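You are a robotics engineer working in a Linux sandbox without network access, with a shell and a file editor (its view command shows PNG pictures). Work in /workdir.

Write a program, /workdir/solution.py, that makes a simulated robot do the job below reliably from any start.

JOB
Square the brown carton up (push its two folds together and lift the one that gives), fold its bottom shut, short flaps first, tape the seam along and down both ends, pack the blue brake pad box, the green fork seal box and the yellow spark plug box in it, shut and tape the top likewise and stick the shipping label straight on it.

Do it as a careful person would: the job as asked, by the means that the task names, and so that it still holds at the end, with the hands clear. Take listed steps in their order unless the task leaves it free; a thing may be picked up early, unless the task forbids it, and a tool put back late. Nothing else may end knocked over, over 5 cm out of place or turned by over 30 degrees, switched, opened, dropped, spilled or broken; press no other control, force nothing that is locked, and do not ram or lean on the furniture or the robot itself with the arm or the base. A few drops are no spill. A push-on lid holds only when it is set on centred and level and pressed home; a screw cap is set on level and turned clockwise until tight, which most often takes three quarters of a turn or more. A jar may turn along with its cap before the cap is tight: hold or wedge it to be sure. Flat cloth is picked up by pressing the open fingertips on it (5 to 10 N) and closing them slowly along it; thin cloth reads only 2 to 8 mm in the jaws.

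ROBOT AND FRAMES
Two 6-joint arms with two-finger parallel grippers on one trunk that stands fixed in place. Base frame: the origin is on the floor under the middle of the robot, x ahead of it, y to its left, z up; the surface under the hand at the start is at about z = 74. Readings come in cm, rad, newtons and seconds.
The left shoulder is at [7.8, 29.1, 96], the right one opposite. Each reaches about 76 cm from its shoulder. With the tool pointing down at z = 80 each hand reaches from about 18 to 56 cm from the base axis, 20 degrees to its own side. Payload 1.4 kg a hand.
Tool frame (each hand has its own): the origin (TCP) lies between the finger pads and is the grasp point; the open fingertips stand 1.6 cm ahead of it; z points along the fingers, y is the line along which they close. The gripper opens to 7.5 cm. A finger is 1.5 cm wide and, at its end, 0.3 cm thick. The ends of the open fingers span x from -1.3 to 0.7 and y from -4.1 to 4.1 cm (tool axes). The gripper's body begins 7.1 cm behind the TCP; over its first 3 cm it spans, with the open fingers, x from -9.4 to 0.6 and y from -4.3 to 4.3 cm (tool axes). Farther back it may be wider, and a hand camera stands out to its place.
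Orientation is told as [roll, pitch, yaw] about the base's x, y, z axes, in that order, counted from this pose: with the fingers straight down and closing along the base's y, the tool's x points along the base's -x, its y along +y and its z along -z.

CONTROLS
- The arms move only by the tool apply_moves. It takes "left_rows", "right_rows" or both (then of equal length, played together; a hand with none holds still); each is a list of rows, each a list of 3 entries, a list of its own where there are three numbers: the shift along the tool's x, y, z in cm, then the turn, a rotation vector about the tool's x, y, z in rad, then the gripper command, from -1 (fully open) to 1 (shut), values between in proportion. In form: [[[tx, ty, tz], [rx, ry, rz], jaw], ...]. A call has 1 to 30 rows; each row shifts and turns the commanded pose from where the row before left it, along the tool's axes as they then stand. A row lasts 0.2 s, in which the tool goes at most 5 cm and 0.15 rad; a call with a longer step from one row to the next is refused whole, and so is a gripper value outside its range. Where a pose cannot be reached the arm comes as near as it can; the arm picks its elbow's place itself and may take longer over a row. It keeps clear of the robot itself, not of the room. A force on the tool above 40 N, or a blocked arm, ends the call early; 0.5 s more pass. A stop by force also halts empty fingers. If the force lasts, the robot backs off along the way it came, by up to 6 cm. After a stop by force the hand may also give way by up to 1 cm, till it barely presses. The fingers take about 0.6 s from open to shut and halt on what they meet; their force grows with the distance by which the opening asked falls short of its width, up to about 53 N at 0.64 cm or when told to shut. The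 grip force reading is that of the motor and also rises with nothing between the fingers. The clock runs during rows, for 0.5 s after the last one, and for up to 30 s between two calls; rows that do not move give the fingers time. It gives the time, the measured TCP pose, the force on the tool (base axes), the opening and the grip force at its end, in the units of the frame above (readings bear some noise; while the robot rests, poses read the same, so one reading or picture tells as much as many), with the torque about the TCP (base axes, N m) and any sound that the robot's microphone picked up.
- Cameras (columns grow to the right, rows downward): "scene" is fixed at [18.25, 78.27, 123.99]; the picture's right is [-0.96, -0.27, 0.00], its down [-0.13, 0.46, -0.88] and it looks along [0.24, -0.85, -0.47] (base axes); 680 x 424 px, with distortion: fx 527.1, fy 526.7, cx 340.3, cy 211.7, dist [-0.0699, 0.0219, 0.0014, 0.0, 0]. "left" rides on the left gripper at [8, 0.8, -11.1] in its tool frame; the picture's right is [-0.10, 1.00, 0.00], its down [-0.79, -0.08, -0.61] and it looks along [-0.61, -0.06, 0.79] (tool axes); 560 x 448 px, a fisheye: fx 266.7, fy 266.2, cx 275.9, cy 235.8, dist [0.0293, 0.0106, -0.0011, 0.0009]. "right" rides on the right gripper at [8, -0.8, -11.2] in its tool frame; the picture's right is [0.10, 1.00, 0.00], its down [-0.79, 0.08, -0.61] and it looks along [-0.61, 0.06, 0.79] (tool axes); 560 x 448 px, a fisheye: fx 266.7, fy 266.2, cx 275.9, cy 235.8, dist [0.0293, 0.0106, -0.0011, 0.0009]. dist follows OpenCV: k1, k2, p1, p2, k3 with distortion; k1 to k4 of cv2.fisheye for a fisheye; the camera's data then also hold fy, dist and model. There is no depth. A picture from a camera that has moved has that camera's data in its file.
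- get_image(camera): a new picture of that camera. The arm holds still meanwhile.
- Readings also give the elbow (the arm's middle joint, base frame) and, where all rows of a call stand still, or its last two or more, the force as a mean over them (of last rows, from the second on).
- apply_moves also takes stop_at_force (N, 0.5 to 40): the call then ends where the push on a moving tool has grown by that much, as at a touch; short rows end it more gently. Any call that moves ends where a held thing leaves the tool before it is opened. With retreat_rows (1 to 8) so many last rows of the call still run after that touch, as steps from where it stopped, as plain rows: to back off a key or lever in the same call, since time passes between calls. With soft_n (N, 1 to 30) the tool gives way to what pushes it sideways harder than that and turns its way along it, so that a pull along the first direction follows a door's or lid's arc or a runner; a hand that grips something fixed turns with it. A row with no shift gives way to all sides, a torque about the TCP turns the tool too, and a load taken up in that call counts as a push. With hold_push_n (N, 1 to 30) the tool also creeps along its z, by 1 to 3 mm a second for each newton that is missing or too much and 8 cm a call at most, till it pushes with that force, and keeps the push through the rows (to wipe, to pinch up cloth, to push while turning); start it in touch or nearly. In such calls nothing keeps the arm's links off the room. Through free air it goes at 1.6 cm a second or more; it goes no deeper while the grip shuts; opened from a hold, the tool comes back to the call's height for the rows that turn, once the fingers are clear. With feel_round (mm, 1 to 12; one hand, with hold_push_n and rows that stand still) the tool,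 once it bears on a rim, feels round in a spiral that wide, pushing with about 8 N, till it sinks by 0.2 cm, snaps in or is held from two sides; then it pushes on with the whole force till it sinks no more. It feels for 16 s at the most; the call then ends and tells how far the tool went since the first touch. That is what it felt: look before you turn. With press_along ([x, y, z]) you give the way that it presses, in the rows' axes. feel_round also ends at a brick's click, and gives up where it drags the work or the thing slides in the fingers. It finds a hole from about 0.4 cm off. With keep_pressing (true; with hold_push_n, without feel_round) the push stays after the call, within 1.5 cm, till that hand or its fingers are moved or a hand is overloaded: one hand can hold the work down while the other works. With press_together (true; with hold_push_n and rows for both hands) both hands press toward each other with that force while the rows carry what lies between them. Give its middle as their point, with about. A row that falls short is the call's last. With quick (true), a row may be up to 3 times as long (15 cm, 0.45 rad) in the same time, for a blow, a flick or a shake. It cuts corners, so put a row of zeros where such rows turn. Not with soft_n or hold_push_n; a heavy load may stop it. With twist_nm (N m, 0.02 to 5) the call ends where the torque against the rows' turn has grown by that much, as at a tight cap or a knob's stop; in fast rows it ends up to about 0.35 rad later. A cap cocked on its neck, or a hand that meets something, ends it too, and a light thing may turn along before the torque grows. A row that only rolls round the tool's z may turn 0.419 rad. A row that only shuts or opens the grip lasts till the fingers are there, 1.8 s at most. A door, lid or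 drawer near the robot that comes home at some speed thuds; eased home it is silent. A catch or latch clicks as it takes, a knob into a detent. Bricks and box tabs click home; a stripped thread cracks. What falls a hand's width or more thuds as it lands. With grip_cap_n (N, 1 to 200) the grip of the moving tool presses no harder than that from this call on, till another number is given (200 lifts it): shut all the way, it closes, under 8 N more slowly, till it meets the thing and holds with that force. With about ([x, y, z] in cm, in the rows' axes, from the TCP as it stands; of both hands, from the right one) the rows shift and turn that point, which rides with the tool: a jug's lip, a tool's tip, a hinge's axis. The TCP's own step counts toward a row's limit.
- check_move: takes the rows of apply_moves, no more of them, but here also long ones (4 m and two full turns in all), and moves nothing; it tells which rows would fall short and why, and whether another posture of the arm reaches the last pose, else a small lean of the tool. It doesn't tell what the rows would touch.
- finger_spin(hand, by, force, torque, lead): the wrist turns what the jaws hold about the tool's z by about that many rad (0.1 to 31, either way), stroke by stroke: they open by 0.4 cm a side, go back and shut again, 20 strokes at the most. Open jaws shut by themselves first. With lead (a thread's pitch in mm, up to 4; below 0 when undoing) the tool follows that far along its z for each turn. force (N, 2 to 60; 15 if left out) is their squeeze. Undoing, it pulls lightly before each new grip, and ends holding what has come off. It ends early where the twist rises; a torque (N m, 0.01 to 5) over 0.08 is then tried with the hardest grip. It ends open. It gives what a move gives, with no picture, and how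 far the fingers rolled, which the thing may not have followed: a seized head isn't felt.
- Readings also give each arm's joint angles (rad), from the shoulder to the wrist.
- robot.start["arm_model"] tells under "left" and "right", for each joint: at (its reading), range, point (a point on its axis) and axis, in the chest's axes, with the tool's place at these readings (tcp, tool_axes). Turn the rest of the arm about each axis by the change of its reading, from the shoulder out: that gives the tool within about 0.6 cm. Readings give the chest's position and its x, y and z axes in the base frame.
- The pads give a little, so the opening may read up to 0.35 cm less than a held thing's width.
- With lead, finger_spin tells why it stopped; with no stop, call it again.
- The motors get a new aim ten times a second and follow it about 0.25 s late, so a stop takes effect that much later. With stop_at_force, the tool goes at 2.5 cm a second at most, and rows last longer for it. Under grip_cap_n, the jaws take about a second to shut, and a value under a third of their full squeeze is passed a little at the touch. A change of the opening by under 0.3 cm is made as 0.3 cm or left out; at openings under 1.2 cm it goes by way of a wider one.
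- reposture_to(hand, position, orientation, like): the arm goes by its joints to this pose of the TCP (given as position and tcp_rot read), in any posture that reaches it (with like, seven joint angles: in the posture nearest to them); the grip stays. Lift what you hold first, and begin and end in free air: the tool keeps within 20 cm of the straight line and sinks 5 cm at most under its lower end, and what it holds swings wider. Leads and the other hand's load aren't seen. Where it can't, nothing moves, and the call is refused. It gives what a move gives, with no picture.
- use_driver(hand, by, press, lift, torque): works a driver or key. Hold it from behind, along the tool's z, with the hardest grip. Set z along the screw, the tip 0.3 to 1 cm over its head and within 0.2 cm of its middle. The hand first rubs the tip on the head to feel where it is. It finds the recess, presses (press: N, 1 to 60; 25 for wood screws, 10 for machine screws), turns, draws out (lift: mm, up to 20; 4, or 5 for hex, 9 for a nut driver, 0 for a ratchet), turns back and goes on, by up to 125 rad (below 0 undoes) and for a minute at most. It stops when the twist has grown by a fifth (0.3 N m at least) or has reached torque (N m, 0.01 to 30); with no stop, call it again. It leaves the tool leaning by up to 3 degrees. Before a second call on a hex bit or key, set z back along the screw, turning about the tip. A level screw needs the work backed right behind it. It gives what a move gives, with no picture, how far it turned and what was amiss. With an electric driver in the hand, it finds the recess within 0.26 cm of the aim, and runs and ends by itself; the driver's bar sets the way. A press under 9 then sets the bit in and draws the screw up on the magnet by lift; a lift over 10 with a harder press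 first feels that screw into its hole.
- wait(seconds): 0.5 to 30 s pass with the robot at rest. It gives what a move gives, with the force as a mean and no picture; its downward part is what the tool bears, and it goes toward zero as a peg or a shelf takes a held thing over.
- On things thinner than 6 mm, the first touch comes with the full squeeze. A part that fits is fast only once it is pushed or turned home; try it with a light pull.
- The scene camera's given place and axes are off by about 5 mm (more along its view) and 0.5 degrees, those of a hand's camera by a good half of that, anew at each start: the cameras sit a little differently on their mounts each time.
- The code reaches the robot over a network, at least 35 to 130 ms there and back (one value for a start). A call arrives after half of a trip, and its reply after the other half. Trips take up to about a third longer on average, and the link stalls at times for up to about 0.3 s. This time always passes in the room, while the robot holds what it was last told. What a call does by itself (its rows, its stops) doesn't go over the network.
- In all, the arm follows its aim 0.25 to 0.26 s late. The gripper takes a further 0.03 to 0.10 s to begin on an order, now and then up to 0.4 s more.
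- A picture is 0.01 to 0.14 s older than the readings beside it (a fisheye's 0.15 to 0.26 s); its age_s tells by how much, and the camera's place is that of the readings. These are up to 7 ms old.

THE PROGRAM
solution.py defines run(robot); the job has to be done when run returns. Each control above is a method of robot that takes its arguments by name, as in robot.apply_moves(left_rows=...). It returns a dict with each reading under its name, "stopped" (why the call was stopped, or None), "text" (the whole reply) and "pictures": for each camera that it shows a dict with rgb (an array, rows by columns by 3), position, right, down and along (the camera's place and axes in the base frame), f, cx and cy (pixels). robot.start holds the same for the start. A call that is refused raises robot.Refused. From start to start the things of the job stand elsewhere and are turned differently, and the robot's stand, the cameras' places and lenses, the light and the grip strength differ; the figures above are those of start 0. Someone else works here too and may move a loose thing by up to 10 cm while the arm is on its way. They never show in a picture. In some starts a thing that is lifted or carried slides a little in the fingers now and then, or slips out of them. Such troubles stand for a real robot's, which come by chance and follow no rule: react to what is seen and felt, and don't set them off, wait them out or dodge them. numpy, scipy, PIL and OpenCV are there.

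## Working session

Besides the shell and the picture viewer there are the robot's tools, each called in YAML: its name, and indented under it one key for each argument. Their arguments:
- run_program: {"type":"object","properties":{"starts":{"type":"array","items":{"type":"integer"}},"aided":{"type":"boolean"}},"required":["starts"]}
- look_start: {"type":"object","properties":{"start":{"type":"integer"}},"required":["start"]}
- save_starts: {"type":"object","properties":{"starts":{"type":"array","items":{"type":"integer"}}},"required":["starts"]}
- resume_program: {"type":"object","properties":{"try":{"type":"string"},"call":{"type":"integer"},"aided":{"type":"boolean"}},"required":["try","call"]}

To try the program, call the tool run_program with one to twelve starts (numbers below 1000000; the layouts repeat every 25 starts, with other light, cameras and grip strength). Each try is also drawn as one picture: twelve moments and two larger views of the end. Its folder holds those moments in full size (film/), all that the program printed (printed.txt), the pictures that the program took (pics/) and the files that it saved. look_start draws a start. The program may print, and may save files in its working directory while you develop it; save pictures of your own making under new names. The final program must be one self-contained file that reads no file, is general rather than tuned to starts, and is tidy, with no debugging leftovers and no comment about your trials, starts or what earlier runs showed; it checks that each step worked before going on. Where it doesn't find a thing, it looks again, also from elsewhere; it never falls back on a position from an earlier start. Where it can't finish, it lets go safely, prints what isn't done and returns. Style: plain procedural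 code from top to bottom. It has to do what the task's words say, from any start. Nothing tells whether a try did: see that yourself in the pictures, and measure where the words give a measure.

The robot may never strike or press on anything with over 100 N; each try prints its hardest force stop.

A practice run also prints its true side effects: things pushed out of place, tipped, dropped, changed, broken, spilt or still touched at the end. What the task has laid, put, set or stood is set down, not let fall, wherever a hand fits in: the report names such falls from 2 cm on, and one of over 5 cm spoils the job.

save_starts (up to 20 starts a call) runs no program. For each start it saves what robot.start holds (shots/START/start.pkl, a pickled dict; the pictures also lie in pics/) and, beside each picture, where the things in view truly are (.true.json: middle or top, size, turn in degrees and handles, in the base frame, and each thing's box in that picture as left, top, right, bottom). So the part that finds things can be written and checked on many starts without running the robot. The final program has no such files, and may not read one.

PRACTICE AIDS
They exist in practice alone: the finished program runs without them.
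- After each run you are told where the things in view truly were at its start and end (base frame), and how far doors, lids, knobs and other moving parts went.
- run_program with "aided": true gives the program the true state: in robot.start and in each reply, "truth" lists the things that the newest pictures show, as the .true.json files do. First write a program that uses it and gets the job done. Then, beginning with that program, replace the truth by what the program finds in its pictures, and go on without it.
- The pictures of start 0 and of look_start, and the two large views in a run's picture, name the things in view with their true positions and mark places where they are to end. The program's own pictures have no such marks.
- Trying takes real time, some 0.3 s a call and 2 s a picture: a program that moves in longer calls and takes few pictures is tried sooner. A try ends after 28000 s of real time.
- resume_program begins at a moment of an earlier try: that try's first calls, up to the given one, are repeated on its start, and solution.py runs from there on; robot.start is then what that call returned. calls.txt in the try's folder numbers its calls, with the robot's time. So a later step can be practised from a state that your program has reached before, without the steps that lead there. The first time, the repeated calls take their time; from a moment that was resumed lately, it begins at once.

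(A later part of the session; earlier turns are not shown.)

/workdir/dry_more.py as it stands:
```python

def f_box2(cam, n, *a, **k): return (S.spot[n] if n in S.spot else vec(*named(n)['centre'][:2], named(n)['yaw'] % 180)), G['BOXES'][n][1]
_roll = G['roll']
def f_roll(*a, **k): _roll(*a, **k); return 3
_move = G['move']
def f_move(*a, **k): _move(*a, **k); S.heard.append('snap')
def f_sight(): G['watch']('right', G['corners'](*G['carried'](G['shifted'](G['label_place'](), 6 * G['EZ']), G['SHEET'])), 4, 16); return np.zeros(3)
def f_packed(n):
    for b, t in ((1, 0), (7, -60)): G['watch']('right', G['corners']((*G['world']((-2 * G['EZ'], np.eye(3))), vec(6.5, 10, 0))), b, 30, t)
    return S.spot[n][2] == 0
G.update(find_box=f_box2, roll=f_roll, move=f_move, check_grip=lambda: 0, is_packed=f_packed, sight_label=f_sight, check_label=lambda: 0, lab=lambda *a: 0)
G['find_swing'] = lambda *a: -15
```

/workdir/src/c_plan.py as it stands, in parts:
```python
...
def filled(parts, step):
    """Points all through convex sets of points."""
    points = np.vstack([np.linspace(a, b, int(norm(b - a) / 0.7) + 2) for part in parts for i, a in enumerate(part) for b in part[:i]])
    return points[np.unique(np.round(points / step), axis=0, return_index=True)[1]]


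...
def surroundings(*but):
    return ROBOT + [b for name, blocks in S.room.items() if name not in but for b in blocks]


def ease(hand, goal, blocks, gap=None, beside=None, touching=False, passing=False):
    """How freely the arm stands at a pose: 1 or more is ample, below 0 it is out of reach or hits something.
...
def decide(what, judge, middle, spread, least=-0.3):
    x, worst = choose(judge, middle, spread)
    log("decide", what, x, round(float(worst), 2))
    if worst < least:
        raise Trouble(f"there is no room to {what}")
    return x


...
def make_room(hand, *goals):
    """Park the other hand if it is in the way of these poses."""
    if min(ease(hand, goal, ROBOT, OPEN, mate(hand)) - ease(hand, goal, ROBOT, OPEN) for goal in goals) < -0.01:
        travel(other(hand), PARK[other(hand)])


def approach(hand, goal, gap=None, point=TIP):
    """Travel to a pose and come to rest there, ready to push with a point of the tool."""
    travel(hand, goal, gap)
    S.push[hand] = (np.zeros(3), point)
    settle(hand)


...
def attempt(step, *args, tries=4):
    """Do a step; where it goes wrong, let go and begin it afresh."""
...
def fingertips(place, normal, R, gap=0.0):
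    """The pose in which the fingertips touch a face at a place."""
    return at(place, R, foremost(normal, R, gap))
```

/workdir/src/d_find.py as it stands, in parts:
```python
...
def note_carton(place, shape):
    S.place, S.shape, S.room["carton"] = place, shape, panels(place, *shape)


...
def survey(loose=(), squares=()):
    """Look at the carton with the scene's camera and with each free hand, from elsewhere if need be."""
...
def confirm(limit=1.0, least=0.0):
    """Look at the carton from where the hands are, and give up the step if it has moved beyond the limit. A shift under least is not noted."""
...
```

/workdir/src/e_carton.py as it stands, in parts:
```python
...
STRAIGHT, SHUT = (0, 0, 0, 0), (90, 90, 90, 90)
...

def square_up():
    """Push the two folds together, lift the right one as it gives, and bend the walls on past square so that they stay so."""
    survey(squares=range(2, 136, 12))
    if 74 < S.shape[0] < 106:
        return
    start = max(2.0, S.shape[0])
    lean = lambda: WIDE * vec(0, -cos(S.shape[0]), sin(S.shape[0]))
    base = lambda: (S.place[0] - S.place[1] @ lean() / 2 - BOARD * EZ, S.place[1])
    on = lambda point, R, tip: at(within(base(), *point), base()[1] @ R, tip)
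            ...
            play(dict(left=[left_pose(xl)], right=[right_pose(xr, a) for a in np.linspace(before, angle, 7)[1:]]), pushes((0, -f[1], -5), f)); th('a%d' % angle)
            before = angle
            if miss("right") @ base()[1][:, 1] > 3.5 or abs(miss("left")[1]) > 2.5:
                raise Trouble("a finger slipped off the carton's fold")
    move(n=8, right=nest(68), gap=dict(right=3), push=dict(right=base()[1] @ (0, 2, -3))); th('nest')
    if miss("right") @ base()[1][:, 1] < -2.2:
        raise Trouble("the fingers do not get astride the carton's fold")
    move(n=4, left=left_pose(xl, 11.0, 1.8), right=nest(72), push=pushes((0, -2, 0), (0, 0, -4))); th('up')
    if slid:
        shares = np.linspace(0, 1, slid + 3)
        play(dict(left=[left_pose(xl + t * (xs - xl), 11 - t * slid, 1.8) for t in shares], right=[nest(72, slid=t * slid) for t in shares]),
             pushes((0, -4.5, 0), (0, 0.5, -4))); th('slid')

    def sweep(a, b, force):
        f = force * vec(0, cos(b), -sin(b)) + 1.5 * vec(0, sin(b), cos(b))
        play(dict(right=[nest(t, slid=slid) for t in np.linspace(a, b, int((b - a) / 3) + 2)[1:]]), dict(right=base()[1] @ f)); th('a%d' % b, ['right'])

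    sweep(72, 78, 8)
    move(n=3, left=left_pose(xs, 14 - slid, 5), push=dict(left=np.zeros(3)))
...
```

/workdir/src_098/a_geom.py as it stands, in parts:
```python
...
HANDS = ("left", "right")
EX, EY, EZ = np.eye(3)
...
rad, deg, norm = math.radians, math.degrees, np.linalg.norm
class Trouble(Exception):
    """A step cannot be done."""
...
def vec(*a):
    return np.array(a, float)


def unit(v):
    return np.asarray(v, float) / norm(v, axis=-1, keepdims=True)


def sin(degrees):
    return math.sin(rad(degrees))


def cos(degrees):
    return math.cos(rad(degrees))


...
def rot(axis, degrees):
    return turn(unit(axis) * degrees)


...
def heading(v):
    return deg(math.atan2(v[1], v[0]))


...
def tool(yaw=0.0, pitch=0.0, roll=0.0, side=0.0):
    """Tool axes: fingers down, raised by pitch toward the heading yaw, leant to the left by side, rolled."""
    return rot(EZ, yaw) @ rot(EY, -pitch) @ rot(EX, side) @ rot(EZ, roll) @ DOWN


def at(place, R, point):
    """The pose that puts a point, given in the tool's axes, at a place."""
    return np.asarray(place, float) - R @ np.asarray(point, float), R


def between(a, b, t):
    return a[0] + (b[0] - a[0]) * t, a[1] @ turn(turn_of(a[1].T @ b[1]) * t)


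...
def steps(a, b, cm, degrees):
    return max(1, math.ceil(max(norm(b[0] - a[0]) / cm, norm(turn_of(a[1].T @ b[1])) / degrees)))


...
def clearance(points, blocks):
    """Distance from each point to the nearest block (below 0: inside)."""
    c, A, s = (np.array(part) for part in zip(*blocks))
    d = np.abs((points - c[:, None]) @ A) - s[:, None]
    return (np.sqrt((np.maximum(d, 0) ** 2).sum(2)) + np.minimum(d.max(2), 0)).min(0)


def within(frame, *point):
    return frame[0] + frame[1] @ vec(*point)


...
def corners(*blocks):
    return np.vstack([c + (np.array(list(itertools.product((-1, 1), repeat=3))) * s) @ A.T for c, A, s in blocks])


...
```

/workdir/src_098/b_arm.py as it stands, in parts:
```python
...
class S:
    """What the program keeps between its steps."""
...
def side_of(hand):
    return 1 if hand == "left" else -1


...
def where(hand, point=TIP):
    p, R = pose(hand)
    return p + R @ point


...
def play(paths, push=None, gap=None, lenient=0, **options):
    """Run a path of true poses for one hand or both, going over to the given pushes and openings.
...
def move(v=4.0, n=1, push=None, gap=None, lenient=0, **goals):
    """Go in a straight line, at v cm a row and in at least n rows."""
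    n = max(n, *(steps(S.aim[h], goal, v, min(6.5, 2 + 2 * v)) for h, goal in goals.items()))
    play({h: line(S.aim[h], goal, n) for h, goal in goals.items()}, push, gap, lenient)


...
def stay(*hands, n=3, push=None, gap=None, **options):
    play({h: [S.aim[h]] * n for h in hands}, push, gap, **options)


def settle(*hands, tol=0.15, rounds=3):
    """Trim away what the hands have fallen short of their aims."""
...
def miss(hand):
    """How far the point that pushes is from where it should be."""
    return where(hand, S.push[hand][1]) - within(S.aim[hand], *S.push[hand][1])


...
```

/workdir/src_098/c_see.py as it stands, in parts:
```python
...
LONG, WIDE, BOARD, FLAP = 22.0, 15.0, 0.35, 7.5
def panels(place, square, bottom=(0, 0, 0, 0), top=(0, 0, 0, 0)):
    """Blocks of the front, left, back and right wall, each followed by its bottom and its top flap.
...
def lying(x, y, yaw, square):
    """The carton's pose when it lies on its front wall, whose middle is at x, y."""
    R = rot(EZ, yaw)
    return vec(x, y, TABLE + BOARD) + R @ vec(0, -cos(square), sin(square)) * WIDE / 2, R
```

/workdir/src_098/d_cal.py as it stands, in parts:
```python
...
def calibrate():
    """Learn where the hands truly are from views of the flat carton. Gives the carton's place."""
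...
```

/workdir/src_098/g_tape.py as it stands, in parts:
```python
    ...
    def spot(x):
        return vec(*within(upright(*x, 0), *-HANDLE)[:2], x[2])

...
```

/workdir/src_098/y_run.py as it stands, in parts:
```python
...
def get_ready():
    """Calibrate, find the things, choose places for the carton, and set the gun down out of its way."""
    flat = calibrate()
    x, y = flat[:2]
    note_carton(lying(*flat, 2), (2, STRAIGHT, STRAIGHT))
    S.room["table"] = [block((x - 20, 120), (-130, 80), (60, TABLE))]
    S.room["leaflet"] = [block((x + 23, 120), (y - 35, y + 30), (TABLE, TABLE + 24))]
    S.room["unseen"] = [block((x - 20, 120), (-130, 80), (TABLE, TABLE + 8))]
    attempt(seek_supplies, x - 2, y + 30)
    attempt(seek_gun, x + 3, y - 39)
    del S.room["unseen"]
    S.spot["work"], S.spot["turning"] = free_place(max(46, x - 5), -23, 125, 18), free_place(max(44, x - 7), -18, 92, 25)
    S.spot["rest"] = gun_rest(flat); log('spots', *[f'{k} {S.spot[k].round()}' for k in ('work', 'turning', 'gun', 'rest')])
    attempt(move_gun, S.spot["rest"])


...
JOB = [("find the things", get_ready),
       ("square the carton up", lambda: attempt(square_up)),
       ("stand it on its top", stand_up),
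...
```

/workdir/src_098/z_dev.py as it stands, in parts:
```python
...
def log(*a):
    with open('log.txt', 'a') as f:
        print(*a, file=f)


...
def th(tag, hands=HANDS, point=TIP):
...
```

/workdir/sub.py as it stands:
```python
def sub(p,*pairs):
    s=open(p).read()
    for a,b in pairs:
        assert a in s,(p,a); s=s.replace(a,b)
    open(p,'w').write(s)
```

```bash
cd /workdir && python3 - <<'E'
from sub import sub
s=open('src/e_carton.py').read()
a=s.index('def square_up'); b=s.index('    if slid:')
s=s[:a]+'''def fetch_flat():
    """Slide the flat carton back to where it lay, with a fingertip of each hand on top of it."""
    start, end = lying(*(S.place[0] - S.place[1] @ vec(0, -cos(S.shape[0]), sin(S.shape[0])) * WIDE / 2)[:2], heading(S.place[1][:, 0]), 2), lying(*S.spot["flat"], 2)
    fixed, routes = surroundings("carton", "table"), {}
    for hand in HANDS:
        def pose_at(hand, x, t, up=0.0):
            place = within(between(start, end, t), -4, 8 * side_of(hand), 0.6 + up)
            return fingertips(place, EZ, tool(heading(place - (6, 30 * side_of(hand), 0)), x[0]))

        x = decide("slide the carton", lambda x: (ease(hand, pose_at(hand, x, t, up), fixed, 0, touching=True) for t in (0, 1) for up in (0, 7)), (25,), (12,))
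        routes[hand] = functools.partial(pose_at, hand, x)
    high = 2 + WIDE * sin(S.shape[0])
    make_room("left", routes["left"](0, high))
    for hand in HANDS:
        approach(hand, routes[hand](0, high), 0)
    move(v=0.3, **{h: routes[h](0) for h in HANDS}, lenient=1)
    stay(*HANDS, push={h: -4 * EZ for h in HANDS}, lenient=1); th('on')
    play({h: [routes[h](t) for t in np.linspace(0, 1, 2 + steps(start, end, 0.6, 2))] for h in HANDS}, lenient=2); th('fetched')
    note_carton(end, (2, STRAIGHT, STRAIGHT))
    move(v=1, **{h: routes[h](1, high) for h in HANDS}, push={h: np.zeros(3) for h in HANDS})


def square_up(gaps):
    """Push the two folds together, lift the right one as it gives, and bend the walls on past square so that they stay so.
    One right finger stands on the bench; the next of the gaps sets how high on the fold the other bears."""
    survey(squares=range(2, 136, 12))
    if 74 < S.shape[0] < 106:
        return
    start, gap = max(2.0, S.shape[0]), next(gaps)
    lean = lambda: WIDE * vec(0, -cos(S.shape[0]), sin(S.shape[0]))
    base = lambda: (S.place[0] - S.place[1] @ lean() / 2 - BOARD * EZ, S.place[1])
    on = lambda point, R, tip: at(within(base(), *point), base()[1] @ R, tip)
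    fixed = surroundings("carton", "table")
    near = np.interp(norm(within(base(), 0, -26, 0)[:2] - (6, -30)), (45, 50), (2.5, 4))

    def left_pose(x, y=11.1, up=0.0):
        R = tool(0, x[0], 15, -x[1])
        return on((-near, y, up - 0.6 * R[2, 1]), R, vec(0.6, -0.3, 1.6))

    def right_pose(x, angle, out=0.0, up=0.0):
        R = tool(np.clip(x[1], -30, 0), x[0], -15, 30)
        return on((-near, -11.1 - out - WIDE * cos(angle), (gap + 0.6) * R[2, 1] + up + WIDE * (sin(angle) - sin(2))), R, vec(0.6, gap / 2 + 0.3, 1.6))

    def nest_pose(x, angle, r=15.2, slid=0.0):
        Q = rot(EX, min(x[1], 90 - angle / 2))
        ridge = vec(1.5 - near, -11 - slid - r * cos(angle), 0.5 + r * sin(angle))
        return on(ridge - Q @ EZ * (0.1 + 1.5 / math.tan(rad(angle / 2))), Q @ tool(0, x[0]), vec(0.6, 0, 1.6))

    slid_to = lambda slid, angle: lying(*within(base(), 0, -slid, 0)[:2], heading(base()[1][:, 0]), angle)
    room = lambda slid: clearance(filled([corners(b) for b in panels(slid_to(slid, 135), 135)[3:6]], 1.5), fixed).min()
    slid = next((d for d in range(12) if room(d) > 1.8), 12)
    free = lambda hand, gap, *goals: (ease(hand, goal, fixed, gap, touching=True) for goal in goals)
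    try:
        xl = decide("hold the left fold", lambda x: free("left", 0, left_pose(x, 12), left_pose(x, 12, 5)), (18, 33), (12, 4))
        xs = decide("slide the carton", lambda x: free("left", 0, left_pose(x, 11 - slid, 1), left_pose(x, 11 - slid, 5)), xl, (15, 10))
        xr = decide("lift the right fold", lambda x: free("right", gap, right_pose(x, start), right_pose(x, start, 1, 3), right_pose(x, 62)), (18, 0), (10, 10))
        xn = decide("bend the walls", lambda x: free("right", 4, nest_pose(x, 68), nest_pose(x, 72, 15.2, slid), nest_pose(x, 80, 19, slid)), (28, 50), (10, 4))
    except Trouble:
        fetch_flat()
        raise
    nest = functools.partial(nest_pose, xn)
    pushes = lambda left, right: dict(left=base()[1] @ left, right=base()[1] @ right)
    span = lambda: norm(where("left") - where("right"))

    def lift(a, b, force):
        f = force * unit(vec(0, LONG + WIDE * cos(b), -WIDE * sin(b) * (b > 10))) + 0.5 * EZ
        play(dict(left=[left_pose(xl)], right=[right_pose(xr, t) for t in np.linspace(a, b, 7)[1:]]), pushes((0, -f[1], -5), f)); th('a%d' % b)
        if miss("right") @ base()[1][:, 1] > 3.7 or abs(miss("left")[1]) > 2.5:
            raise Trouble("a finger slipped off the carton's fold")

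    make_room("left", left_pose(xl, 12, 5))
    approach("left", left_pose(xl, 12, 4), 0)
    approach("right", right_pose(xr, start, 1, 3), gap)
    confirm()
    flat = start < 5
    move(v=1, left=left_pose(xl, 12, 1.2), right=right_pose(xr, start, 1, 1.2))
    settle(*HANDS)
    move(v=0.25, left=left_pose(xl, 12, -0.5), right=right_pose(xr, start, 1, -0.5 * flat), lenient=1)
    move(n=6, left=left_pose(xl), right=right_pose(xr, start), push=pushes((0, -5, -4), (0, 5, -2.5 * flat)), lenient=1); th('in')
    if flat:
        move(n=4, left=left_pose(xl), right=right_pose(xr, start), push=pushes((0, -11, -5), (0, 11, -1))); th('F')
        wide = span()
        lift(start, 6, 17)
        lift(6, 10, 20)
        lift(10, 26, 15)
        log('span', wide - span())
        if wide - span() < 0.4:
            lift(26, start, 8)
            raise Trouble("the carton's fold does not give")
    for a, b in itertools.pairwise(sorted(t for t in {26 if flat else start, 34, 48, 62} if t >= start)):
        lift(a, b, np.interp(b, (34, 48, 62), (12, 9, 6)))
    move(n=8, right=nest(68), gap=dict(right=4.2), push=dict(right=base()[1] @ (0, 6, -0.5))); th('nest')
    if miss("right") @ base()[1][:, 1] < -2.2:
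        raise Trouble("the fingers do not get astride the carton's fold")
    move(n=4, left=left_pose(xl, 11.0, 1), right=nest(72), gap=dict(right=3), push=pushes((0, -2, 0), (0, 1.5, -4))); th('up')
'''+s[b:].replace('11 - t * slid, 1.8)','11 - t * slid, 1)')
open('src/e_carton.py','w').write(s)
sub('src/y_run.py',('lambda: attempt(square_up))','lambda: attempt(square_up, itertools.cycle((1.0, 0.7, 1.3)), tries=6))'),
('''    flat = calibrate()
''','''    flat = S.spot["flat"] = calibrate()
'''))
E
grep -n "S.spot" src/*.py | grep -v "S.spot\[" | cut -c1-170; ./go.sh - square; echo "
_dry_span = 1" >/dev/null; grep -q "does not give" dry_more.py || cat >> dry_more.py <<'E'
E
W=260 ./dryall.sh | grep -v "\[\]$"
```

```text
src/g_tape.py:59:    S.spot.setdefault("home", x)
src/h_pack.py:41:    x, y = S.spot.get(name, S.room["tray"][0][0])[:2]
src/y_run.py:36:    if "home" in S.spot:
2 ok 49 cpu 3 ['decide hold the left fold [ 9.87 20.89] 0.42']
6 ok 49 cpu 3 ['decide lift the right fold [34.91 -6.5 ] 0.29']
FAILED square there is no room to hold the left fold
5 ok 101 cpu 6 ['decide hold the left fold [ 3.06 24.62] -0.46', 'TROUBLE there is no room to hold the left fold', 'decide hold the left fold [ 3.06 24.62] -0.46', 'TROUBLE there is no room to hold the left fold', 'decide hold the left fold [ 3.06 24.62] -0.46
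```

```bash
cd /workdir && wc -l src/*.py && cat src/e_carton.py
```

```text
   130 src/a_geom.py
   323 src/b_arm.py
   214 src/c_plan.py
   273 src/c_see.py
    92 src/d_cal.py
   195 src/d_find.py
   297 src/e_carton.py
   160 src/f_flaps.py
   242 src/g_tape.py
   185 src/h_pack.py
   110 src/i_label.py
    67 src/y_run.py
    95 src/z_dev.py
  2383 total


# ---------------------------------------------------------------- squaring the carton and turning it over

FAR, LEFT, NEAR, RIGHT = range(4)
STAND = (np.zeros(3), np.column_stack([EZ, EY, -EX]))
TOP = 5.3
STRAIGHT, SHUT = (0, 0, 0, 0), (90, 90, 90, 90)


def world(goal):
    """A pose given from the carton's middle, with z up and y toward its left end, in the robot's frame."""
    G = rot(EZ, heading(S.place[1][:, 1]) - 90)
    return S.place[0] + G @ goal[0], G @ goal[1]


def way(*direction):
    return world((np.zeros(3), np.eye(3)))[1] @ vec(*direction)


def fetch_flat():
    """Slide the flat carton back to where it lay, with a fingertip of each hand on top of it."""
    start, end = lying(*(S.place[0] - S.place[1] @ vec(0, -cos(S.shape[0]), sin(S.shape[0])) * WIDE / 2)[:2], heading(S.place[1][:, 0]), 2), lying(*S.spot["flat"], 2)
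    fixed, routes = surroundings("carton", "table"), {}
    for hand in HANDS:
        def pose_at(hand, x, t, up=0.0):
            place = within(between(start, end, t), -4, 8 * side_of(hand), 0.6 + up)
            return fingertips(place, EZ, tool(heading(place - (6, 30 * side_of(hand), 0)), x[0]))

        x = decide("slide the carton", lambda x: (ease(hand, pose_at(hand, x, t, up), fixed, 0, touching=True) for t in (0, 1) for up in (0, 7)), (25,), (12,))
        routes[hand] = functools.partial(pose_at, hand, x)
    high = 2 + WIDE * sin(S.shape[0])
    make_room("left", routes["left"](0, high))
    for hand in HANDS:
        approach(hand, routes[hand](0, high), 0)
    move(v=0.3, **{h: routes[h](0) for h in HANDS}, lenient=1)
    stay(*HANDS, push={h: -4 * EZ for h in HANDS}, lenient=1); th('on')
    play({h: [routes[h](t) for t in np.linspace(0, 1, 2 + steps(start, end, 0.6, 2))] for h in HANDS}, lenient=2); th('fetched')
    note_carton(end, (2, STRAIGHT, STRAIGHT))
    move(v=1, **{h: routes[h](1, high) for h in HANDS}, push={h: np.zeros(3) for h in HANDS})


def square_up(gaps):
    """Push the two folds together, lift the right one as it gives, and bend the walls on past square so that they stay so.
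    One right finger stands on the bench; the next of the gaps sets how high on the fold the other bears."""
    survey(squares=range(2, 136, 12))
    if 74 < S.shape[0] < 106:
        return
    start, gap = max(2.0, S.shape[0]), next(gaps)
    lean = lambda: WIDE * vec(0, -cos(S.shape[0]), sin(S.shape[0]))
    base = lambda: (S.place[0] - S.place[1] @ lean() / 2 - BOARD * EZ, S.place[1])
    on = lambda point, R, tip: at(within(base(), *point), base()[1] @ R, tip)
    fixed = surroundings("carton", "table")
    near = np.interp(norm(within(base(), 0, -26, 0)[:2] - (6, -30)), (45, 50), (2.5, 4))

    def left_pose(x, y=11.1, up=0.0):
        R = tool(0, x[0], 15, -x[1])
        return on((-near, y, up - 0.6 * R[2, 1]), R, vec(0.6, -0.3, 1.6))

    def right_pose(x, angle, out=0.0, up=0.0):
        R = tool(np.clip(x[1], -30, 0), x[0], -15, 30)
        return on((-near, -11.1 - out - WIDE * cos(angle), (gap + 0.6) * R[2, 1] + up + WIDE * (sin(angle) - sin(2))), R, vec(0.6, gap / 2 + 0.3, 1.6))

    def nest_pose(x, angle, r=15.2, slid=0.0):
        Q = rot(EX, min(x[1], 90 - angle / 2))
        ridge = vec(1.5 - near, -11 - slid - r * cos(angle), 0.5 + r * sin(angle))
        return on(ridge - Q @ EZ * (0.1 + 1.5 / math.tan(rad(angle / 2))), Q @ tool(0, x[0]), vec(0.6, 0, 1.6))

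    slid_to = lambda slid, angle: lying(*within(base(), 0, -slid, 0)[:2], heading(base()[1][:, 0]), angle)
    room = lambda slid: clearance(filled([corners(b) for b in panels(slid_to(slid, 135), 135)[3:6]], 1.5), fixed).min()
    slid = next((d for d in range(12) if room(d) > 1.8), 12)
    free = lambda hand, gap, *goals: (ease(hand, goal, fixed, gap, touching=True) for goal in goals)
    try:
        xl = decide("hold the left fold", lambda x: free("left", 0, left_pose(x, 12), left_pose(x, 12, 5)), (18, 33), (12, 4))
        xs = decide("slide the carton", lambda x: free("left", 0, left_pose(x, 11 - slid, 1), left_pose(x, 11 - slid, 5)), xl, (15, 10))
        xr = decide("lift the right fold", lambda x: free("right", gap, right_pose(x, start), right_pose(x, start, 1, 3), right_pose(x, 62)), (18, 0), (10, 10))
        xn = decide("bend the walls", lambda x: free("right", 4, nest_pose(x, 68), nest_pose(x, 72, 15.2, slid), nest_pose(x, 80, 19, slid)), (28, 50), (10, 4))
    except Trouble:
        fetch_flat()
        raise
    nest = functools.partial(nest_pose, xn)
    pushes = lambda left, right: dict(left=base()[1] @ left, right=base()[1] @ right)
    span = lambda: norm(where("left") - where("right"))

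    def lift(a, b, force):
        f = force * unit(vec(0, LONG + WIDE * cos(b), -WIDE * sin(b) * (b > 10))) + 0.5 * EZ
        play(dict(left=[left_pose(xl)], right=[right_pose(xr, t) for t in np.linspace(a, b, 7)[1:]]), pushes((0, -f[1], -5), f)); th('a%d' % b)
        if miss("right") @ base()[1][:, 1] > 3.7 or abs(miss("left")[1]) > 2.5:
            raise Trouble("a finger slipped off the carton's fold")

    make_room("left", left_pose(xl, 12, 5))
    approach("left", left_pose(xl, 12, 4), 0)
    approach("right", right_pose(xr, start, 1, 3), gap)
    confirm()
    flat = start < 5
    move(v=1, left=left_pose(xl, 12, 1.2), right=right_pose(xr, start, 1, 1.2))
    settle(*HANDS)
    move(v=0.25, left=left_pose(xl, 12, -0.5), right=right_pose(xr, start, 1, -0.5 * flat), lenient=1)
    move(n=6, left=left_pose(xl), right=right_pose(xr, start), push=pushes((0, -5, -4), (0, 5, -2.5 * flat)), lenient=1); th('in')
    if flat:
        move(n=4, left=left_pose(xl), right=right_pose(xr, start), push=pushes((0, -11, -5), (0, 11, -1))); th('F')
        wide = span()
        lift(start, 6, 17)
        lift(6, 10, 20)
        lift(10, 26, 15)
        log('span', wide - span())
        if wide - span() < 0.4:
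            lift(26, start, 8)
            raise Trouble("the carton's fold does not give")
    for a, b in itertools.pairwise(sorted(t for t in {26 if flat else start, 34, 48, 62} if t >= start)):
        lift(a, b, np.interp(b, (34, 48, 62), (12, 9, 6)))
    move(n=8, right=nest(68), gap=dict(right=4.2), push=dict(right=base()[1] @ (0, 6, -0.5))); th('nest')
    if miss("right") @ base()[1][:, 1] < -2.2:
        raise Trouble("the fingers do not get astride the carton's fold")
    move(n=4, left=left_pose(xl, 11.0, 1), right=nest(72), gap=dict(right=3), push=pushes((0, -2, 0), (0, 1.5, -4))); th('up')
    if slid:
        shares = np.linspace(0, 1, slid + 3)
        play(dict(left=[left_pose(xl + t * (xs - xl), 11 - t * slid, 1) for t in shares], right=[nest(72, slid=t * slid) for t in shares]),
             pushes((0, -4.5, 0), (0, 0.5, -4))); th('slid')

    def sweep(a, b, force):
        f = force * vec(0, cos(b), -sin(b)) + 1.5 * vec(0, sin(b), cos(b))
        play(dict(right=[nest(t, slid=slid) for t in np.linspace(a, b, int((b - a) / 3) + 2)[1:]]), dict(right=base()[1] @ f)); th('a%d' % b, ['right'])

    sweep(72, 78, 8)
    move(n=3, left=left_pose(xs, 14 - slid, 5), push=dict(left=np.zeros(3)))
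    S.room["carton"] = panels(slid_to(slid, 90), 90)
    travel("left", PARK["left"])
    sweep(78, 95, 8)
    sweep(95, 118, 7)
    angle = 118
    while angle < 138 and where("right", vec(0, 0, 1.0))[2] > TABLE + 11.6:
        sweep(angle, angle + 4, 6)
        angle += 4
    rest(8); th('held')
    play(dict(right=[nest(t, 15.2 + 0.06 * (angle - t), slid) for t in np.linspace(angle, 80, 18)]), dict(right=np.zeros(3)))
    move(v=2, right=nest(80, 19, slid)); th('free')
    note_carton(slid_to(slid, 86), (86, STRAIGHT, STRAIGHT))
    survey(squares=range(2, 136, 12))
    if not 74 < S.shape[0] < 106:
        raise Trouble("the carton does not stay square")


def free_place(x, y, yaw, deep):
    """x, y and heading of the carton at a place or to its right, clear of the tray and the feeder."""
    things = S.room["tray"] + S.room["feeder"]
    room = lambda y: clearance(filled([corners((vec(x, y, TABLE), rot(EZ, yaw), vec(11.4, deep / 2, 1)))], 1.5), things).min()
    return vec(x, next((y - d for d in range(14) if room(y - d) > 2.5), y - 14), yaw)


def stood(spot, tipped=0):
    """The carton's pose at x, y and heading, tipped by an angle about its length, away from the robot."""
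    along = S.place[1][:, 1]
    return resting((vec(*spot[:2], 0), rot(EZ, spot[2] - heading(along)) @ rot(along, tipped) @ S.place[1]), S.shape)


def shift_carton(end, force=8.0):
    """Clamp the carton's end walls between the hands and take it to another pose.
    It is clamped over its middle as it is to stand, so that its own weight turns it the same way as the hands do."""
    shape, up = S.shape, end[1].T @ EZ
    blocks = panels((np.zeros(3), np.eye(3)), *shape)
    middle = np.average([c for c, _, _ in blocks], axis=0, weights=[s[0] * s[1] for _, _, s in blocks])
    pivot = np.clip(middle + up * 5, -vec(3.6, 0, 5), vec(3.6, 0, 5)) * (1, 0, 1)
    turns = int(abs(S.place[1][2] @ up) < 0.7)
    n = max(4, steps(S.place, end, 1.2, 6))

    def stages():
        """The carton's poses: it is lifted to clear the bench as it turns, and sinks only at the last."""
        places = [shifted(resting(between(S.place, end, t), shape), EZ) for t in np.linspace(0, 1, n + 1)]
        heights = [within(place, *pivot)[2] for place in places]
        return [S.place] + [shifted(place, vec(-4 * turns * k / n, 0, max(heights[:k + 2]) - heights[k])) for k, place in enumerate(places)] + [end]

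    places = stages()
    normal = lambda hand, k: places[k][1][:, 1] * side_of(hand)

    def pose_at(hand, x, k, rolled, off=0.0):
        s, out = side_of(hand), normal(hand, k)
        R = tool(heading(s * out) - 90, x[0] - x[1] * rolled, x[2], -s * x[3])
        return fingertips(within(places[k], *pivot) + out * (LONG / 2 + BOARD + off - pivot[2] / math.tan(rad(shape[0])) * s), out, R, OPEN)

    routes, fixed = {}, surroundings("carton")
    for hand in HANDS:
        def judge(x):
            yield (x[1] - 40) / 35 if turns else 2 - abs(x[1]) / 8
            for k, rolled, off in ((-1, 1, 3), (0, 0, 3), (-2, 1, 0), (0, 0, 0), (-1, 0.2, 3), (n // 2, 0.3, 0), (-2, 0.2, 0)):
                yield ease(hand, pose_at(hand, x, k, rolled, off), fixed + panels(places[k], *shape), OPEN, touching=True)
        routes[hand] = functools.partial(pose_at, hand, decide("clamp the carton", judge, (68, 75, 0, 25) if turns else (35, 0, 0, 25), (15, 20, 15, 10)))
    force = min(norm(bearable(h, routes[h](k, -k), -force * normal(h, k))) for h in HANDS for k in (0, -1))
    squeeze = lambda k, f: {h: -f * normal(h, k) + 0.5 * EZ * (k not in (0, -1)) for h in HANDS}
    both = lambda *where: {h: routes[h](*where) for h in HANDS}
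    make_room("left", routes["left"](0, 0, 3))
    for hand in HANDS:
        approach(hand, routes[hand](0, 0, 3), OPEN, foremost(normal(hand, 0), routes[hand](0, 0)[1], OPEN))
    confirm()
    places = stages()
    move(v=1, **both(0, 0, 0.6))
    settle(*HANDS)
    move(v=0.3, n=4, **both(0, 0), push=squeeze(0, force), lenient=2); th('clamp'); log('force', force)
    play({h: line(routes[h](0, 0), routes[h](1, 0), 2) + [routes[h](k + 1, 0.6 * k / n) for k in range(1, n + 1)] for h in HANDS},
         squeeze(-2, force), lenient=2); th('over')
    note_carton(end, shape)
    rolled = 0.6
    for _ in range(3 * turns):
        rest(1)
        wanted = np.clip(rolled - find_swing(places[-2], within(places[-2], *pivot)) / 65, 0.2, 1)
        if abs(wanted - rolled) < 0.1:
            break
        play({h: [routes[h](-2, t) for t in np.linspace(rolled, wanted, 9)[1:]] for h in HANDS}, lenient=2); th('turned')
        rolled = wanted
    move(v=0.5, **both(-1, rolled), push=squeeze(-1, force), lenient=2); th('down')
    move(n=4, **both(-1, rolled, 0.4), push=squeeze(-1, 0))
    move(v=1, **both(-1, rolled, 3)); th('free')


def tip_over(wanted):
    """Give the carton a quarter turn, which leaves its x pointing as wanted: up (1), down (-1) or level (0)."""
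    if abs(S.place[1][2, 0] - wanted) > 0.5:
        before = S.place
        try:
            survey()
            shift_carton(stood(S.spot["turning"], 90))
            survey()
        except Trouble:
            let_go()
            if S.place is not before and abs(S.place[1][2, 0] - wanted) < 0.5:
                note_carton(resting((S.place[0], rot(S.place[1][:, 1], -90) @ S.place[1]), S.shape), S.shape)
            raise


def stand_up():
    """Turn the lying carton onto the end that points away from the robot; from then on its x points up."""
    attempt(tip_over, -1)
    note_carton((S.place[0], S.place[1] @ rot(EY, 180)), (180 - S.shape[0], S.shape[2], S.shape[1]))


def on_flap(blocks, flap, x, up=0.0):
    """The pose for pinching an upper flap's edge: the pitch along the flap, and how far along from its middle."""
    c, A, _ = blocks[3 * flap + 2]
    u, along = A.T[:2]
    return c + (FLAP / 2 - 1.5 + up) * u + x[1] * along, np.column_stack([along, np.cross(u, along), u]) @ tool(0, x[0])


def plan_pinch(hand, flap, stages, seed, bounds, beside=None):
    """How a hand can keep pinching a flap while the carton goes through stages, each given by its blocks."""
    fixed = surroundings("carton")

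    def judge(x):
        yield min(x[1] - min(bounds), max(bounds) - x[1]) / 2
        for blocks, up in [(stages[0], 4), (stages[-1], 4)] + [(blocks, 0) for blocks in stages]:
            yield ease(hand, on_flap(blocks, flap, x, up), fixed + blocks[:3 * flap + 2] + blocks[3 * flap + 3:], 3.0, beside and beside(blocks), True)

    return decide("pinch a flap", judge, (seed, np.mean(bounds)), (25, 2))


def pinch_flap(hand, goal):
    move(v=1, **{hand: goal})
    settle(hand)
    if not shut(hand, 25, 0.12, 0.8):
        raise Trouble("a flap is not between the fingers")


def carry_open(end):
    """Pinch the near and the right flap, and by them take the carton to another pose and square it."""
    def stage(t, lift=0.0):
        return panels(shifted(between(S.place, end, t), lift * EZ), S.shape[0] + t * (90 - S.shape[0]), *S.shape[1:])

    stages = [stage(t) for t in (0, 0.5, 1)]
    xl = plan_pinch("left", NEAR, stages, 35, (-9.5, -4))
    xr = plan_pinch("right", RIGHT, stages, 15, (0, 6.5), lambda blocks: figure("left", on_flap(blocks, NEAR, xl), 3.0))
    poses = lambda t, lift=0.0, up=0.0: dict(left=on_flap(stage(t, lift), NEAR, xl, up), right=on_flap(stage(t, lift), RIGHT, xr, up))
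    make_room("left", poses(0, up=4)["left"])
    for hand in HANDS:
        approach(hand, poses(0, up=4)[hand], 3.5)
    confirm()
    for hand in HANDS:
        pinch_flap(hand, poses(0)[hand])
    th('pinch')
    path = [poses(0, 0.6)] + [poses(t, 1.2) for t in np.linspace(0, 1, 2 + steps(S.place, end, 0.8, 2.5))] + [poses(1, 0.7)]
    play({hand: [both[hand] for both in path] for hand in HANDS}); th('over')
    settle(*HANDS); th('set')
    move(v=0.3, **poses(1)); th('down')
    stay(*HANDS, gap=dict(left=3.0, right=3.0))
    move(v=1, **poses(1, up=4)); th('free')
    note_carton(end, (90, *S.shape[1:]))


def to_work(loose=()):
    """Look at the standing carton, and take it to its place for work if it is not there or not square."""
    work = S.spot["work"]
    survey(loose)
    for _ in range(3):
        pinchable = abs(S.shape[2][NEAR]) < 20 and S.shape[2][RIGHT] < 30
        astray = norm(S.place[0][:2] - work[:2]) > 3 or abs(wrap(heading(S.place[1][:, 1]) - work[2])) > 9
        if not (astray or pinchable and floppy(S.shape) and abs(S.shape[0] - 90) > 3):
            return
        (carry_open if pinchable else shift_carton)(stood(work))
        survey(loose)
```

```bash
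cd /workdir && cat src/c_plan.py && cat go.sh dryall.sh drysome.sh
```

```text
# ---------------------------------------------------------------- planning

ROBOT = [block((-15, 15.5), (-40, 40), (60, 89)), block((-8, 5), (-5, 5), (89, 170))]
SHOULDER = {"left": block((3, 9), (27, 33), (89, 98)), "right": block((3, 9), (-33, -27), (89, 98))}
PARK = {"left": (vec(27, 36, 100), tool(15, 15)), "right": (vec(27, -44, 100), tool(-25, 15))}


def filled(parts, step):
    """Points all through convex sets of points."""
    points = np.vstack([np.linspace(a, b, int(norm(b - a) / 0.7) + 2) for part in parts for i, a in enumerate(part) for b in part[:i]])
    return points[np.unique(np.round(points / step), axis=0, return_index=True)[1]]


@functools.lru_cache(None)
def skin(gap):
    """Points all over the hand, in the tool's axes."""
    parts = hand_parts((np.zeros(3), np.eye(3)), gap)
    return np.vstack([filled(parts[:2], 1.3), filled(parts[2:], 2.0), *parts])


def figure(hand, goal, gap=None):
    """Points of the arm and the hand (as it is, or empty at this opening); the thickness at each; the room wanted round each;
    the margin to the joints' limits."""
    q, margin = solve(hand, goal)
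    knees = skeleton(hand, q)
    gap, held = (max(S.gap[hand], opening(hand) * bool(S.thing[hand])), S.held[hand]) if gap is None else (gap, S.held[hand][:0])
    own = np.vstack([skin(round(gap, 1)), held])
    arm = np.vstack([np.linspace(a, b, n) for a, b, n in zip(knees, knees[1:], (9, 2, 9, 3, 2))])
    wanted = np.r_[np.clip((1.6 - own[:, 2]) / 7, 0.25, 1.5), np.full(len(arm), 2.0)]
    wanted[len(own) - len(held):len(own)] = 1.0
    return np.vstack([goal[0] + own @ goal[1].T, arm]), np.r_[np.zeros(len(own)), np.full(len(arm), 4.0)], wanted, margin


def other(hand):
    return HANDS[hand == "left"]


def surroundings(*but):
    return ROBOT + [b for name, blocks in S.room.items() if name not in but for b in blocks]


def ease(hand, goal, blocks, gap=None, beside=None, touching=False, passing=False):
    """How freely the arm stands at a pose: 1 or more is ample, below 0 it is out of reach or hits something.
    Where it is touching, the fingertips do not count; where it is only passing, the joints' limits do not."""
    points, thick, wanted, margin = figure(hand, goal, gap)
    if margin < 0.03:
        return (margin - 0.03) * 10 - 1
    keep = wanted > 0.25 if touching else wanted > 0
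    points, thick, wanted = points[keep], thick[keep], wanted[keep]
    near = [b for b in blocks if norm(b[0] - goal[0]) < norm(b[2]) + 45] or ROBOT
    free = min(((clearance(points, near) - thick) / wanted).min(), (margin - 0.03) / 0.22 + 9 * passing,
               (clearance(points[thick == 0], [SHOULDER[hand]]).min() - 3.5) / 2.5)
    if beside is not None:
        mine, theirs = ((np.arange(len(t)) % 2 == 0) | (t > 0) for t in (thick, beside[1]))
        gaps = cdist(points[mine], beside[0][theirs]) - 1.5 * (thick[mine, None] + beside[1][theirs])
        free = min(free, gaps.min() / 2.5)
    return free


def choose(judge, middle, spread, tries=400, dear=0.1):
    """The numbers near middle for which the worst of the eases that judge yields is best, and that ease."""
    middle, spread, rng = np.array(middle, float), np.array(spread, float), np.random.default_rng(0)
    best, worth, worst = middle, -np.inf, None
    for k in range(tries):
        noise = spread * rng.normal(size=middle.shape) * (k > 0)
        x = middle + noise if k < tries / 3 else best + noise * 0.08 ** (k / tries) * (rng.random(middle.shape) < 0.6)
        cost, low = dear * np.mean(((x - middle) / spread) ** 2), 1.0
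        for value in judge(x) if low - cost > worth else ():
            low = min(low, value)
            if low - cost <= worth:
                break
        if low - cost > worth:
            best, worth, worst = x, low - cost, low
    return best, worst


def decide(what, judge, middle, spread, least=-0.3):
    x, worst = choose(judge, middle, spread)
    log("decide", what, x, round(float(worst), 2))
    if worst < least:
        raise Trouble(f"there is no room to {what}")
    return x


def mate(hand):
    return figure(other(hand), S.aim[other(hand)])


def plan(what, hand, pose_at, keys, blocks_at, gap_at, seeds, spread, beside_at=None):
    """Plan how a hand goes through pose_at(numbers, t), with numbers chosen at the keys of t, the first key first.
    The search begins at each of the seeds. Gives route(t)."""
    spread, (blocks_at, beside_at) = np.array(spread, float), map(functools.lru_cache(None), (blocks_at, beside_at or (lambda t: mate(hand))))
    free = lambda x, t: ease(hand, pose_at(x, t), blocks_at(t), gap_at(t), beside_at(t), touching=True)
    low, found = -np.inf, None
    for first in sorted((choose(lambda x: [free(x, keys[0])], seed, spread, 200) for seed in seeds), key=lambda f: -f[1]):
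        chosen, worst = {}, 1.0
        for t in keys:
            near = min(chosen, key=lambda k: abs(k - t), default=t)
            start = chosen.get(near, first[0])
            chosen[t], value = choose(lambda x: (free(*a) for a in ((x, t), ((x + start) / 2, (t + near) / 2))), start, spread / 1.5, 300)
            worst = min(worst, value)
        low, found = max((low, found), (worst, chosen), key=lambda f: f[0])
        if low > 0.7:
            break
    log("plan", what, round(float(low), 2), *[f"{t:.0f}:{found[t].round().astype(int).tolist()}" for t in sorted(found)])
    if low < -0.2:
        raise Trouble(f"there is no room to {what}")
    ts = sorted(found)
    return lambda t: pose_at(vec(*(np.interp(t, ts, column) for column in np.array([found[k] for k in ts]).T)), t)


def leaning(x):
    """Tool axes from a tilt about x, a tilt about y and a heading."""
    return turn((x[0], x[1], 0)) @ tool(x[2])


def outward(hand, place, pitch, *more, spins=(0, 90, -90)):
    """Seeds for leaning that point a hand away from its shoulder."""
    yaw = heading(place - (6, 30 * side_of(hand), 0))
    return [vec(pitch * sin(yaw), -pitch * cos(yaw), yaw + spin, *more) for spin in spins]


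def travel(hand, goal, gap=None):
    """Go through free air to a pose, round whatever stands in the way."""
    blocks, beside = surroundings(), mate(hand)
    gaps = {None, gap}
    q0, q1 = solve(hand, S.aim[hand])[0], solve(hand, goal)[0]
    free = lambda q: min(ease(hand, calibrated(hand, q, S.cal[hand]), blocks, g, beside, passing=True) for g in gaps)
    e0, e1 = free(q0), free(q1)
    if solve(hand, goal)[1] < 0.01:
        log("REACH", hand, q1, goal[0])
        raise Trouble(f"a place is out of the {hand} hand's reach")

    def clear(a, b):
        n = int(np.abs(b - a).max() / 0.06) + 2
        for t in sorted(np.arange(1, n) / n, key=lambda t: (t * 7.3) % 1):
            q = a + (b - a) * t
            if free(q) < min(1.2, e0 - 0.05 + 3 * np.abs(q - q0).max(), e1 - 0.05 + 3 * np.abs(q - q1).max()):
                return False
        return True

    rng, trees = np.random.default_rng(0), ([[q0]], [[q1]])
    way = [q0, q1] if clear(q0, q1) else None
    for k in range(1500 * (way is None)):
        mine, theirs = trees[k % 2], trees[1 - k % 2]
        branch = mine[rng.integers(len(mine))]
        q = branch[-1] + rng.normal(size=6) * vec(0.2, 0.3, 0.25, 0.3, 0.3, 0.5) * rng.uniform(0.3, 1.6)
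        if np.all((q > LIMITS[:, 0] + 0.1) & (q < LIMITS[:, 1] - 0.1)) and q[2] > CRANK + 0.3 and free(q) > 1.2 and clear(branch[-1], q):
            mine.append(branch + [q])
            near = min(theirs, key=lambda b: norm(b[-1] - q))
            if clear(q, near[-1]):
                way = (mine[-1] + near[::-1])[::1 - 2 * (k % 2)]
                break
    if way is None:
        raise Trouble(f"the {hand} hand finds no free way")
    i = 1
    while i < len(way) - 1:
        i += 1 if not clear(way[i - 1], way[i + 1]) else 0 * len(way.pop(i))
    path = [calibrated(hand, q, S.cal[hand]) for a, b in zip(way, way[1:])
            for q in np.linspace(a, b, int(np.abs(b - a).max() / 0.075) + 3)[1:]]
    play({hand: path + [goal]}, gap=None if gap is None else {hand: gap})


def make_room(hand, *goals):
    """Park the other hand if it is in the way of these poses."""
    if min(ease(hand, goal, ROBOT, OPEN, mate(hand)) - ease(hand, goal, ROBOT, OPEN) for goal in goals) < -0.01:
        travel(other(hand), PARK[other(hand)])


def approach(hand, goal, gap=None, point=TIP):
    """Travel to a pose and come to rest there, ready to push with a point of the tool."""
    travel(hand, goal, gap)
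    S.push[hand] = (np.zeros(3), point)
    settle(hand)


def let_go():
    """Stop pushing, open the hands that carry nothing, and draw both back a little."""
    for hand in sorted(HANDS, key=opening, reverse=True):
        try:
            p, R = pose(hand)
            move(n=4, push={hand: np.zeros(3)}, gap={} if S.thing[hand] else {hand: min(OPEN, opening(hand) + 2)}, **{hand: (p, R)})
            ways = [(p + far * unit(way), R) for far in (5, 2.5) for way in (-R[:, 2], EZ - R[:, 2], EZ, EZ - EX)]
            move(v=1, **{hand: max(ways, key=lambda goal: min(0.3, ease(hand, goal, surroundings("carton"), None, mate(hand), passing=True)))})
        except Trouble:
            pass


def attempt(step, *args, tries=4):
    """Do a step; where it goes wrong, let go and begin it afresh."""
    for left in reversed(range(tries)):
        try:
            log("==", step.__name__, *[a for a in args if np.ndim(a) == 0] if not any(isinstance(a, tuple) for a in args) else "")
            return step(*args)
        except Trouble as trouble:
            log("TROUBLE", trouble)
            let_go()
            if not left:
                raise


def foremost(normal, R, gap=0.0):
    """The point of the fingertips that first meets a face (tool axes)."""
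    corners = TIP + np.array([(x, y * (gap / 2 + 0.3), 0) for x in (-0.8, 0.8) for y in (-1, 1)])
    heights = corners @ R.T @ normal
    weights = np.exp((heights.min() - heights) / 0.15)
    return weights @ corners / weights.sum()


def fingertips(place, normal, R, gap=0.0):
    """The pose in which the fingertips touch a face at a place."""
    return at(place, R, foremost(normal, R, gap))
#!/bin/bash
# go.sh [run/ck_name.pkl | -] [stop] [extra dev files]
ck=$1; stop=$2; shift 2
if [ "$ck" = "-" ]; then ./mk.sh dev/p1.py "$@"; else f=$(ls runs/${ck%%:*}*/ck_${ck##*:}.pkl | head -1); ./mk.sh -c $f dev/p1.py "$@"; echo "FROM = '${ck##*:}'" >> solution.py; dirname $f; fi
echo "STOP = '$stop'" >> solution.py
#!/bin/bash
# dry-run all layouts on two cores
(for k in $(seq 0 2 24); do DRY=/tmp/dryA OMP_NUM_THREADS=1 python3 dry.py $k; cp /tmp/dryA/log.txt /tmp/dry_$k.txt; done > /tmp/dA.txt 2>&1) &
(for k in $(seq 1 2 23); do DRY=/tmp/dryB OMP_NUM_THREADS=1 python3 dry.py $k; cp /tmp/dryB/log.txt /tmp/dry_$k.txt; done > /tmp/dB.txt 2>&1) &
wait; cat /tmp/dA.txt /tmp/dB.txt | cut -c1-${W:-330}
#!/bin/bash
# drysome.sh k... : dry-run some layouts on two cores
printf '%s\n' "$@" | xargs -P2 -I{} sh -c 'DRY=/tmp/dry{} OMP_NUM_THREADS=1 python3 dry.py {} | cut -c1-${W:-300}; cp /tmp/dry{}/log.txt /tmp/dry_{}.txt'
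```

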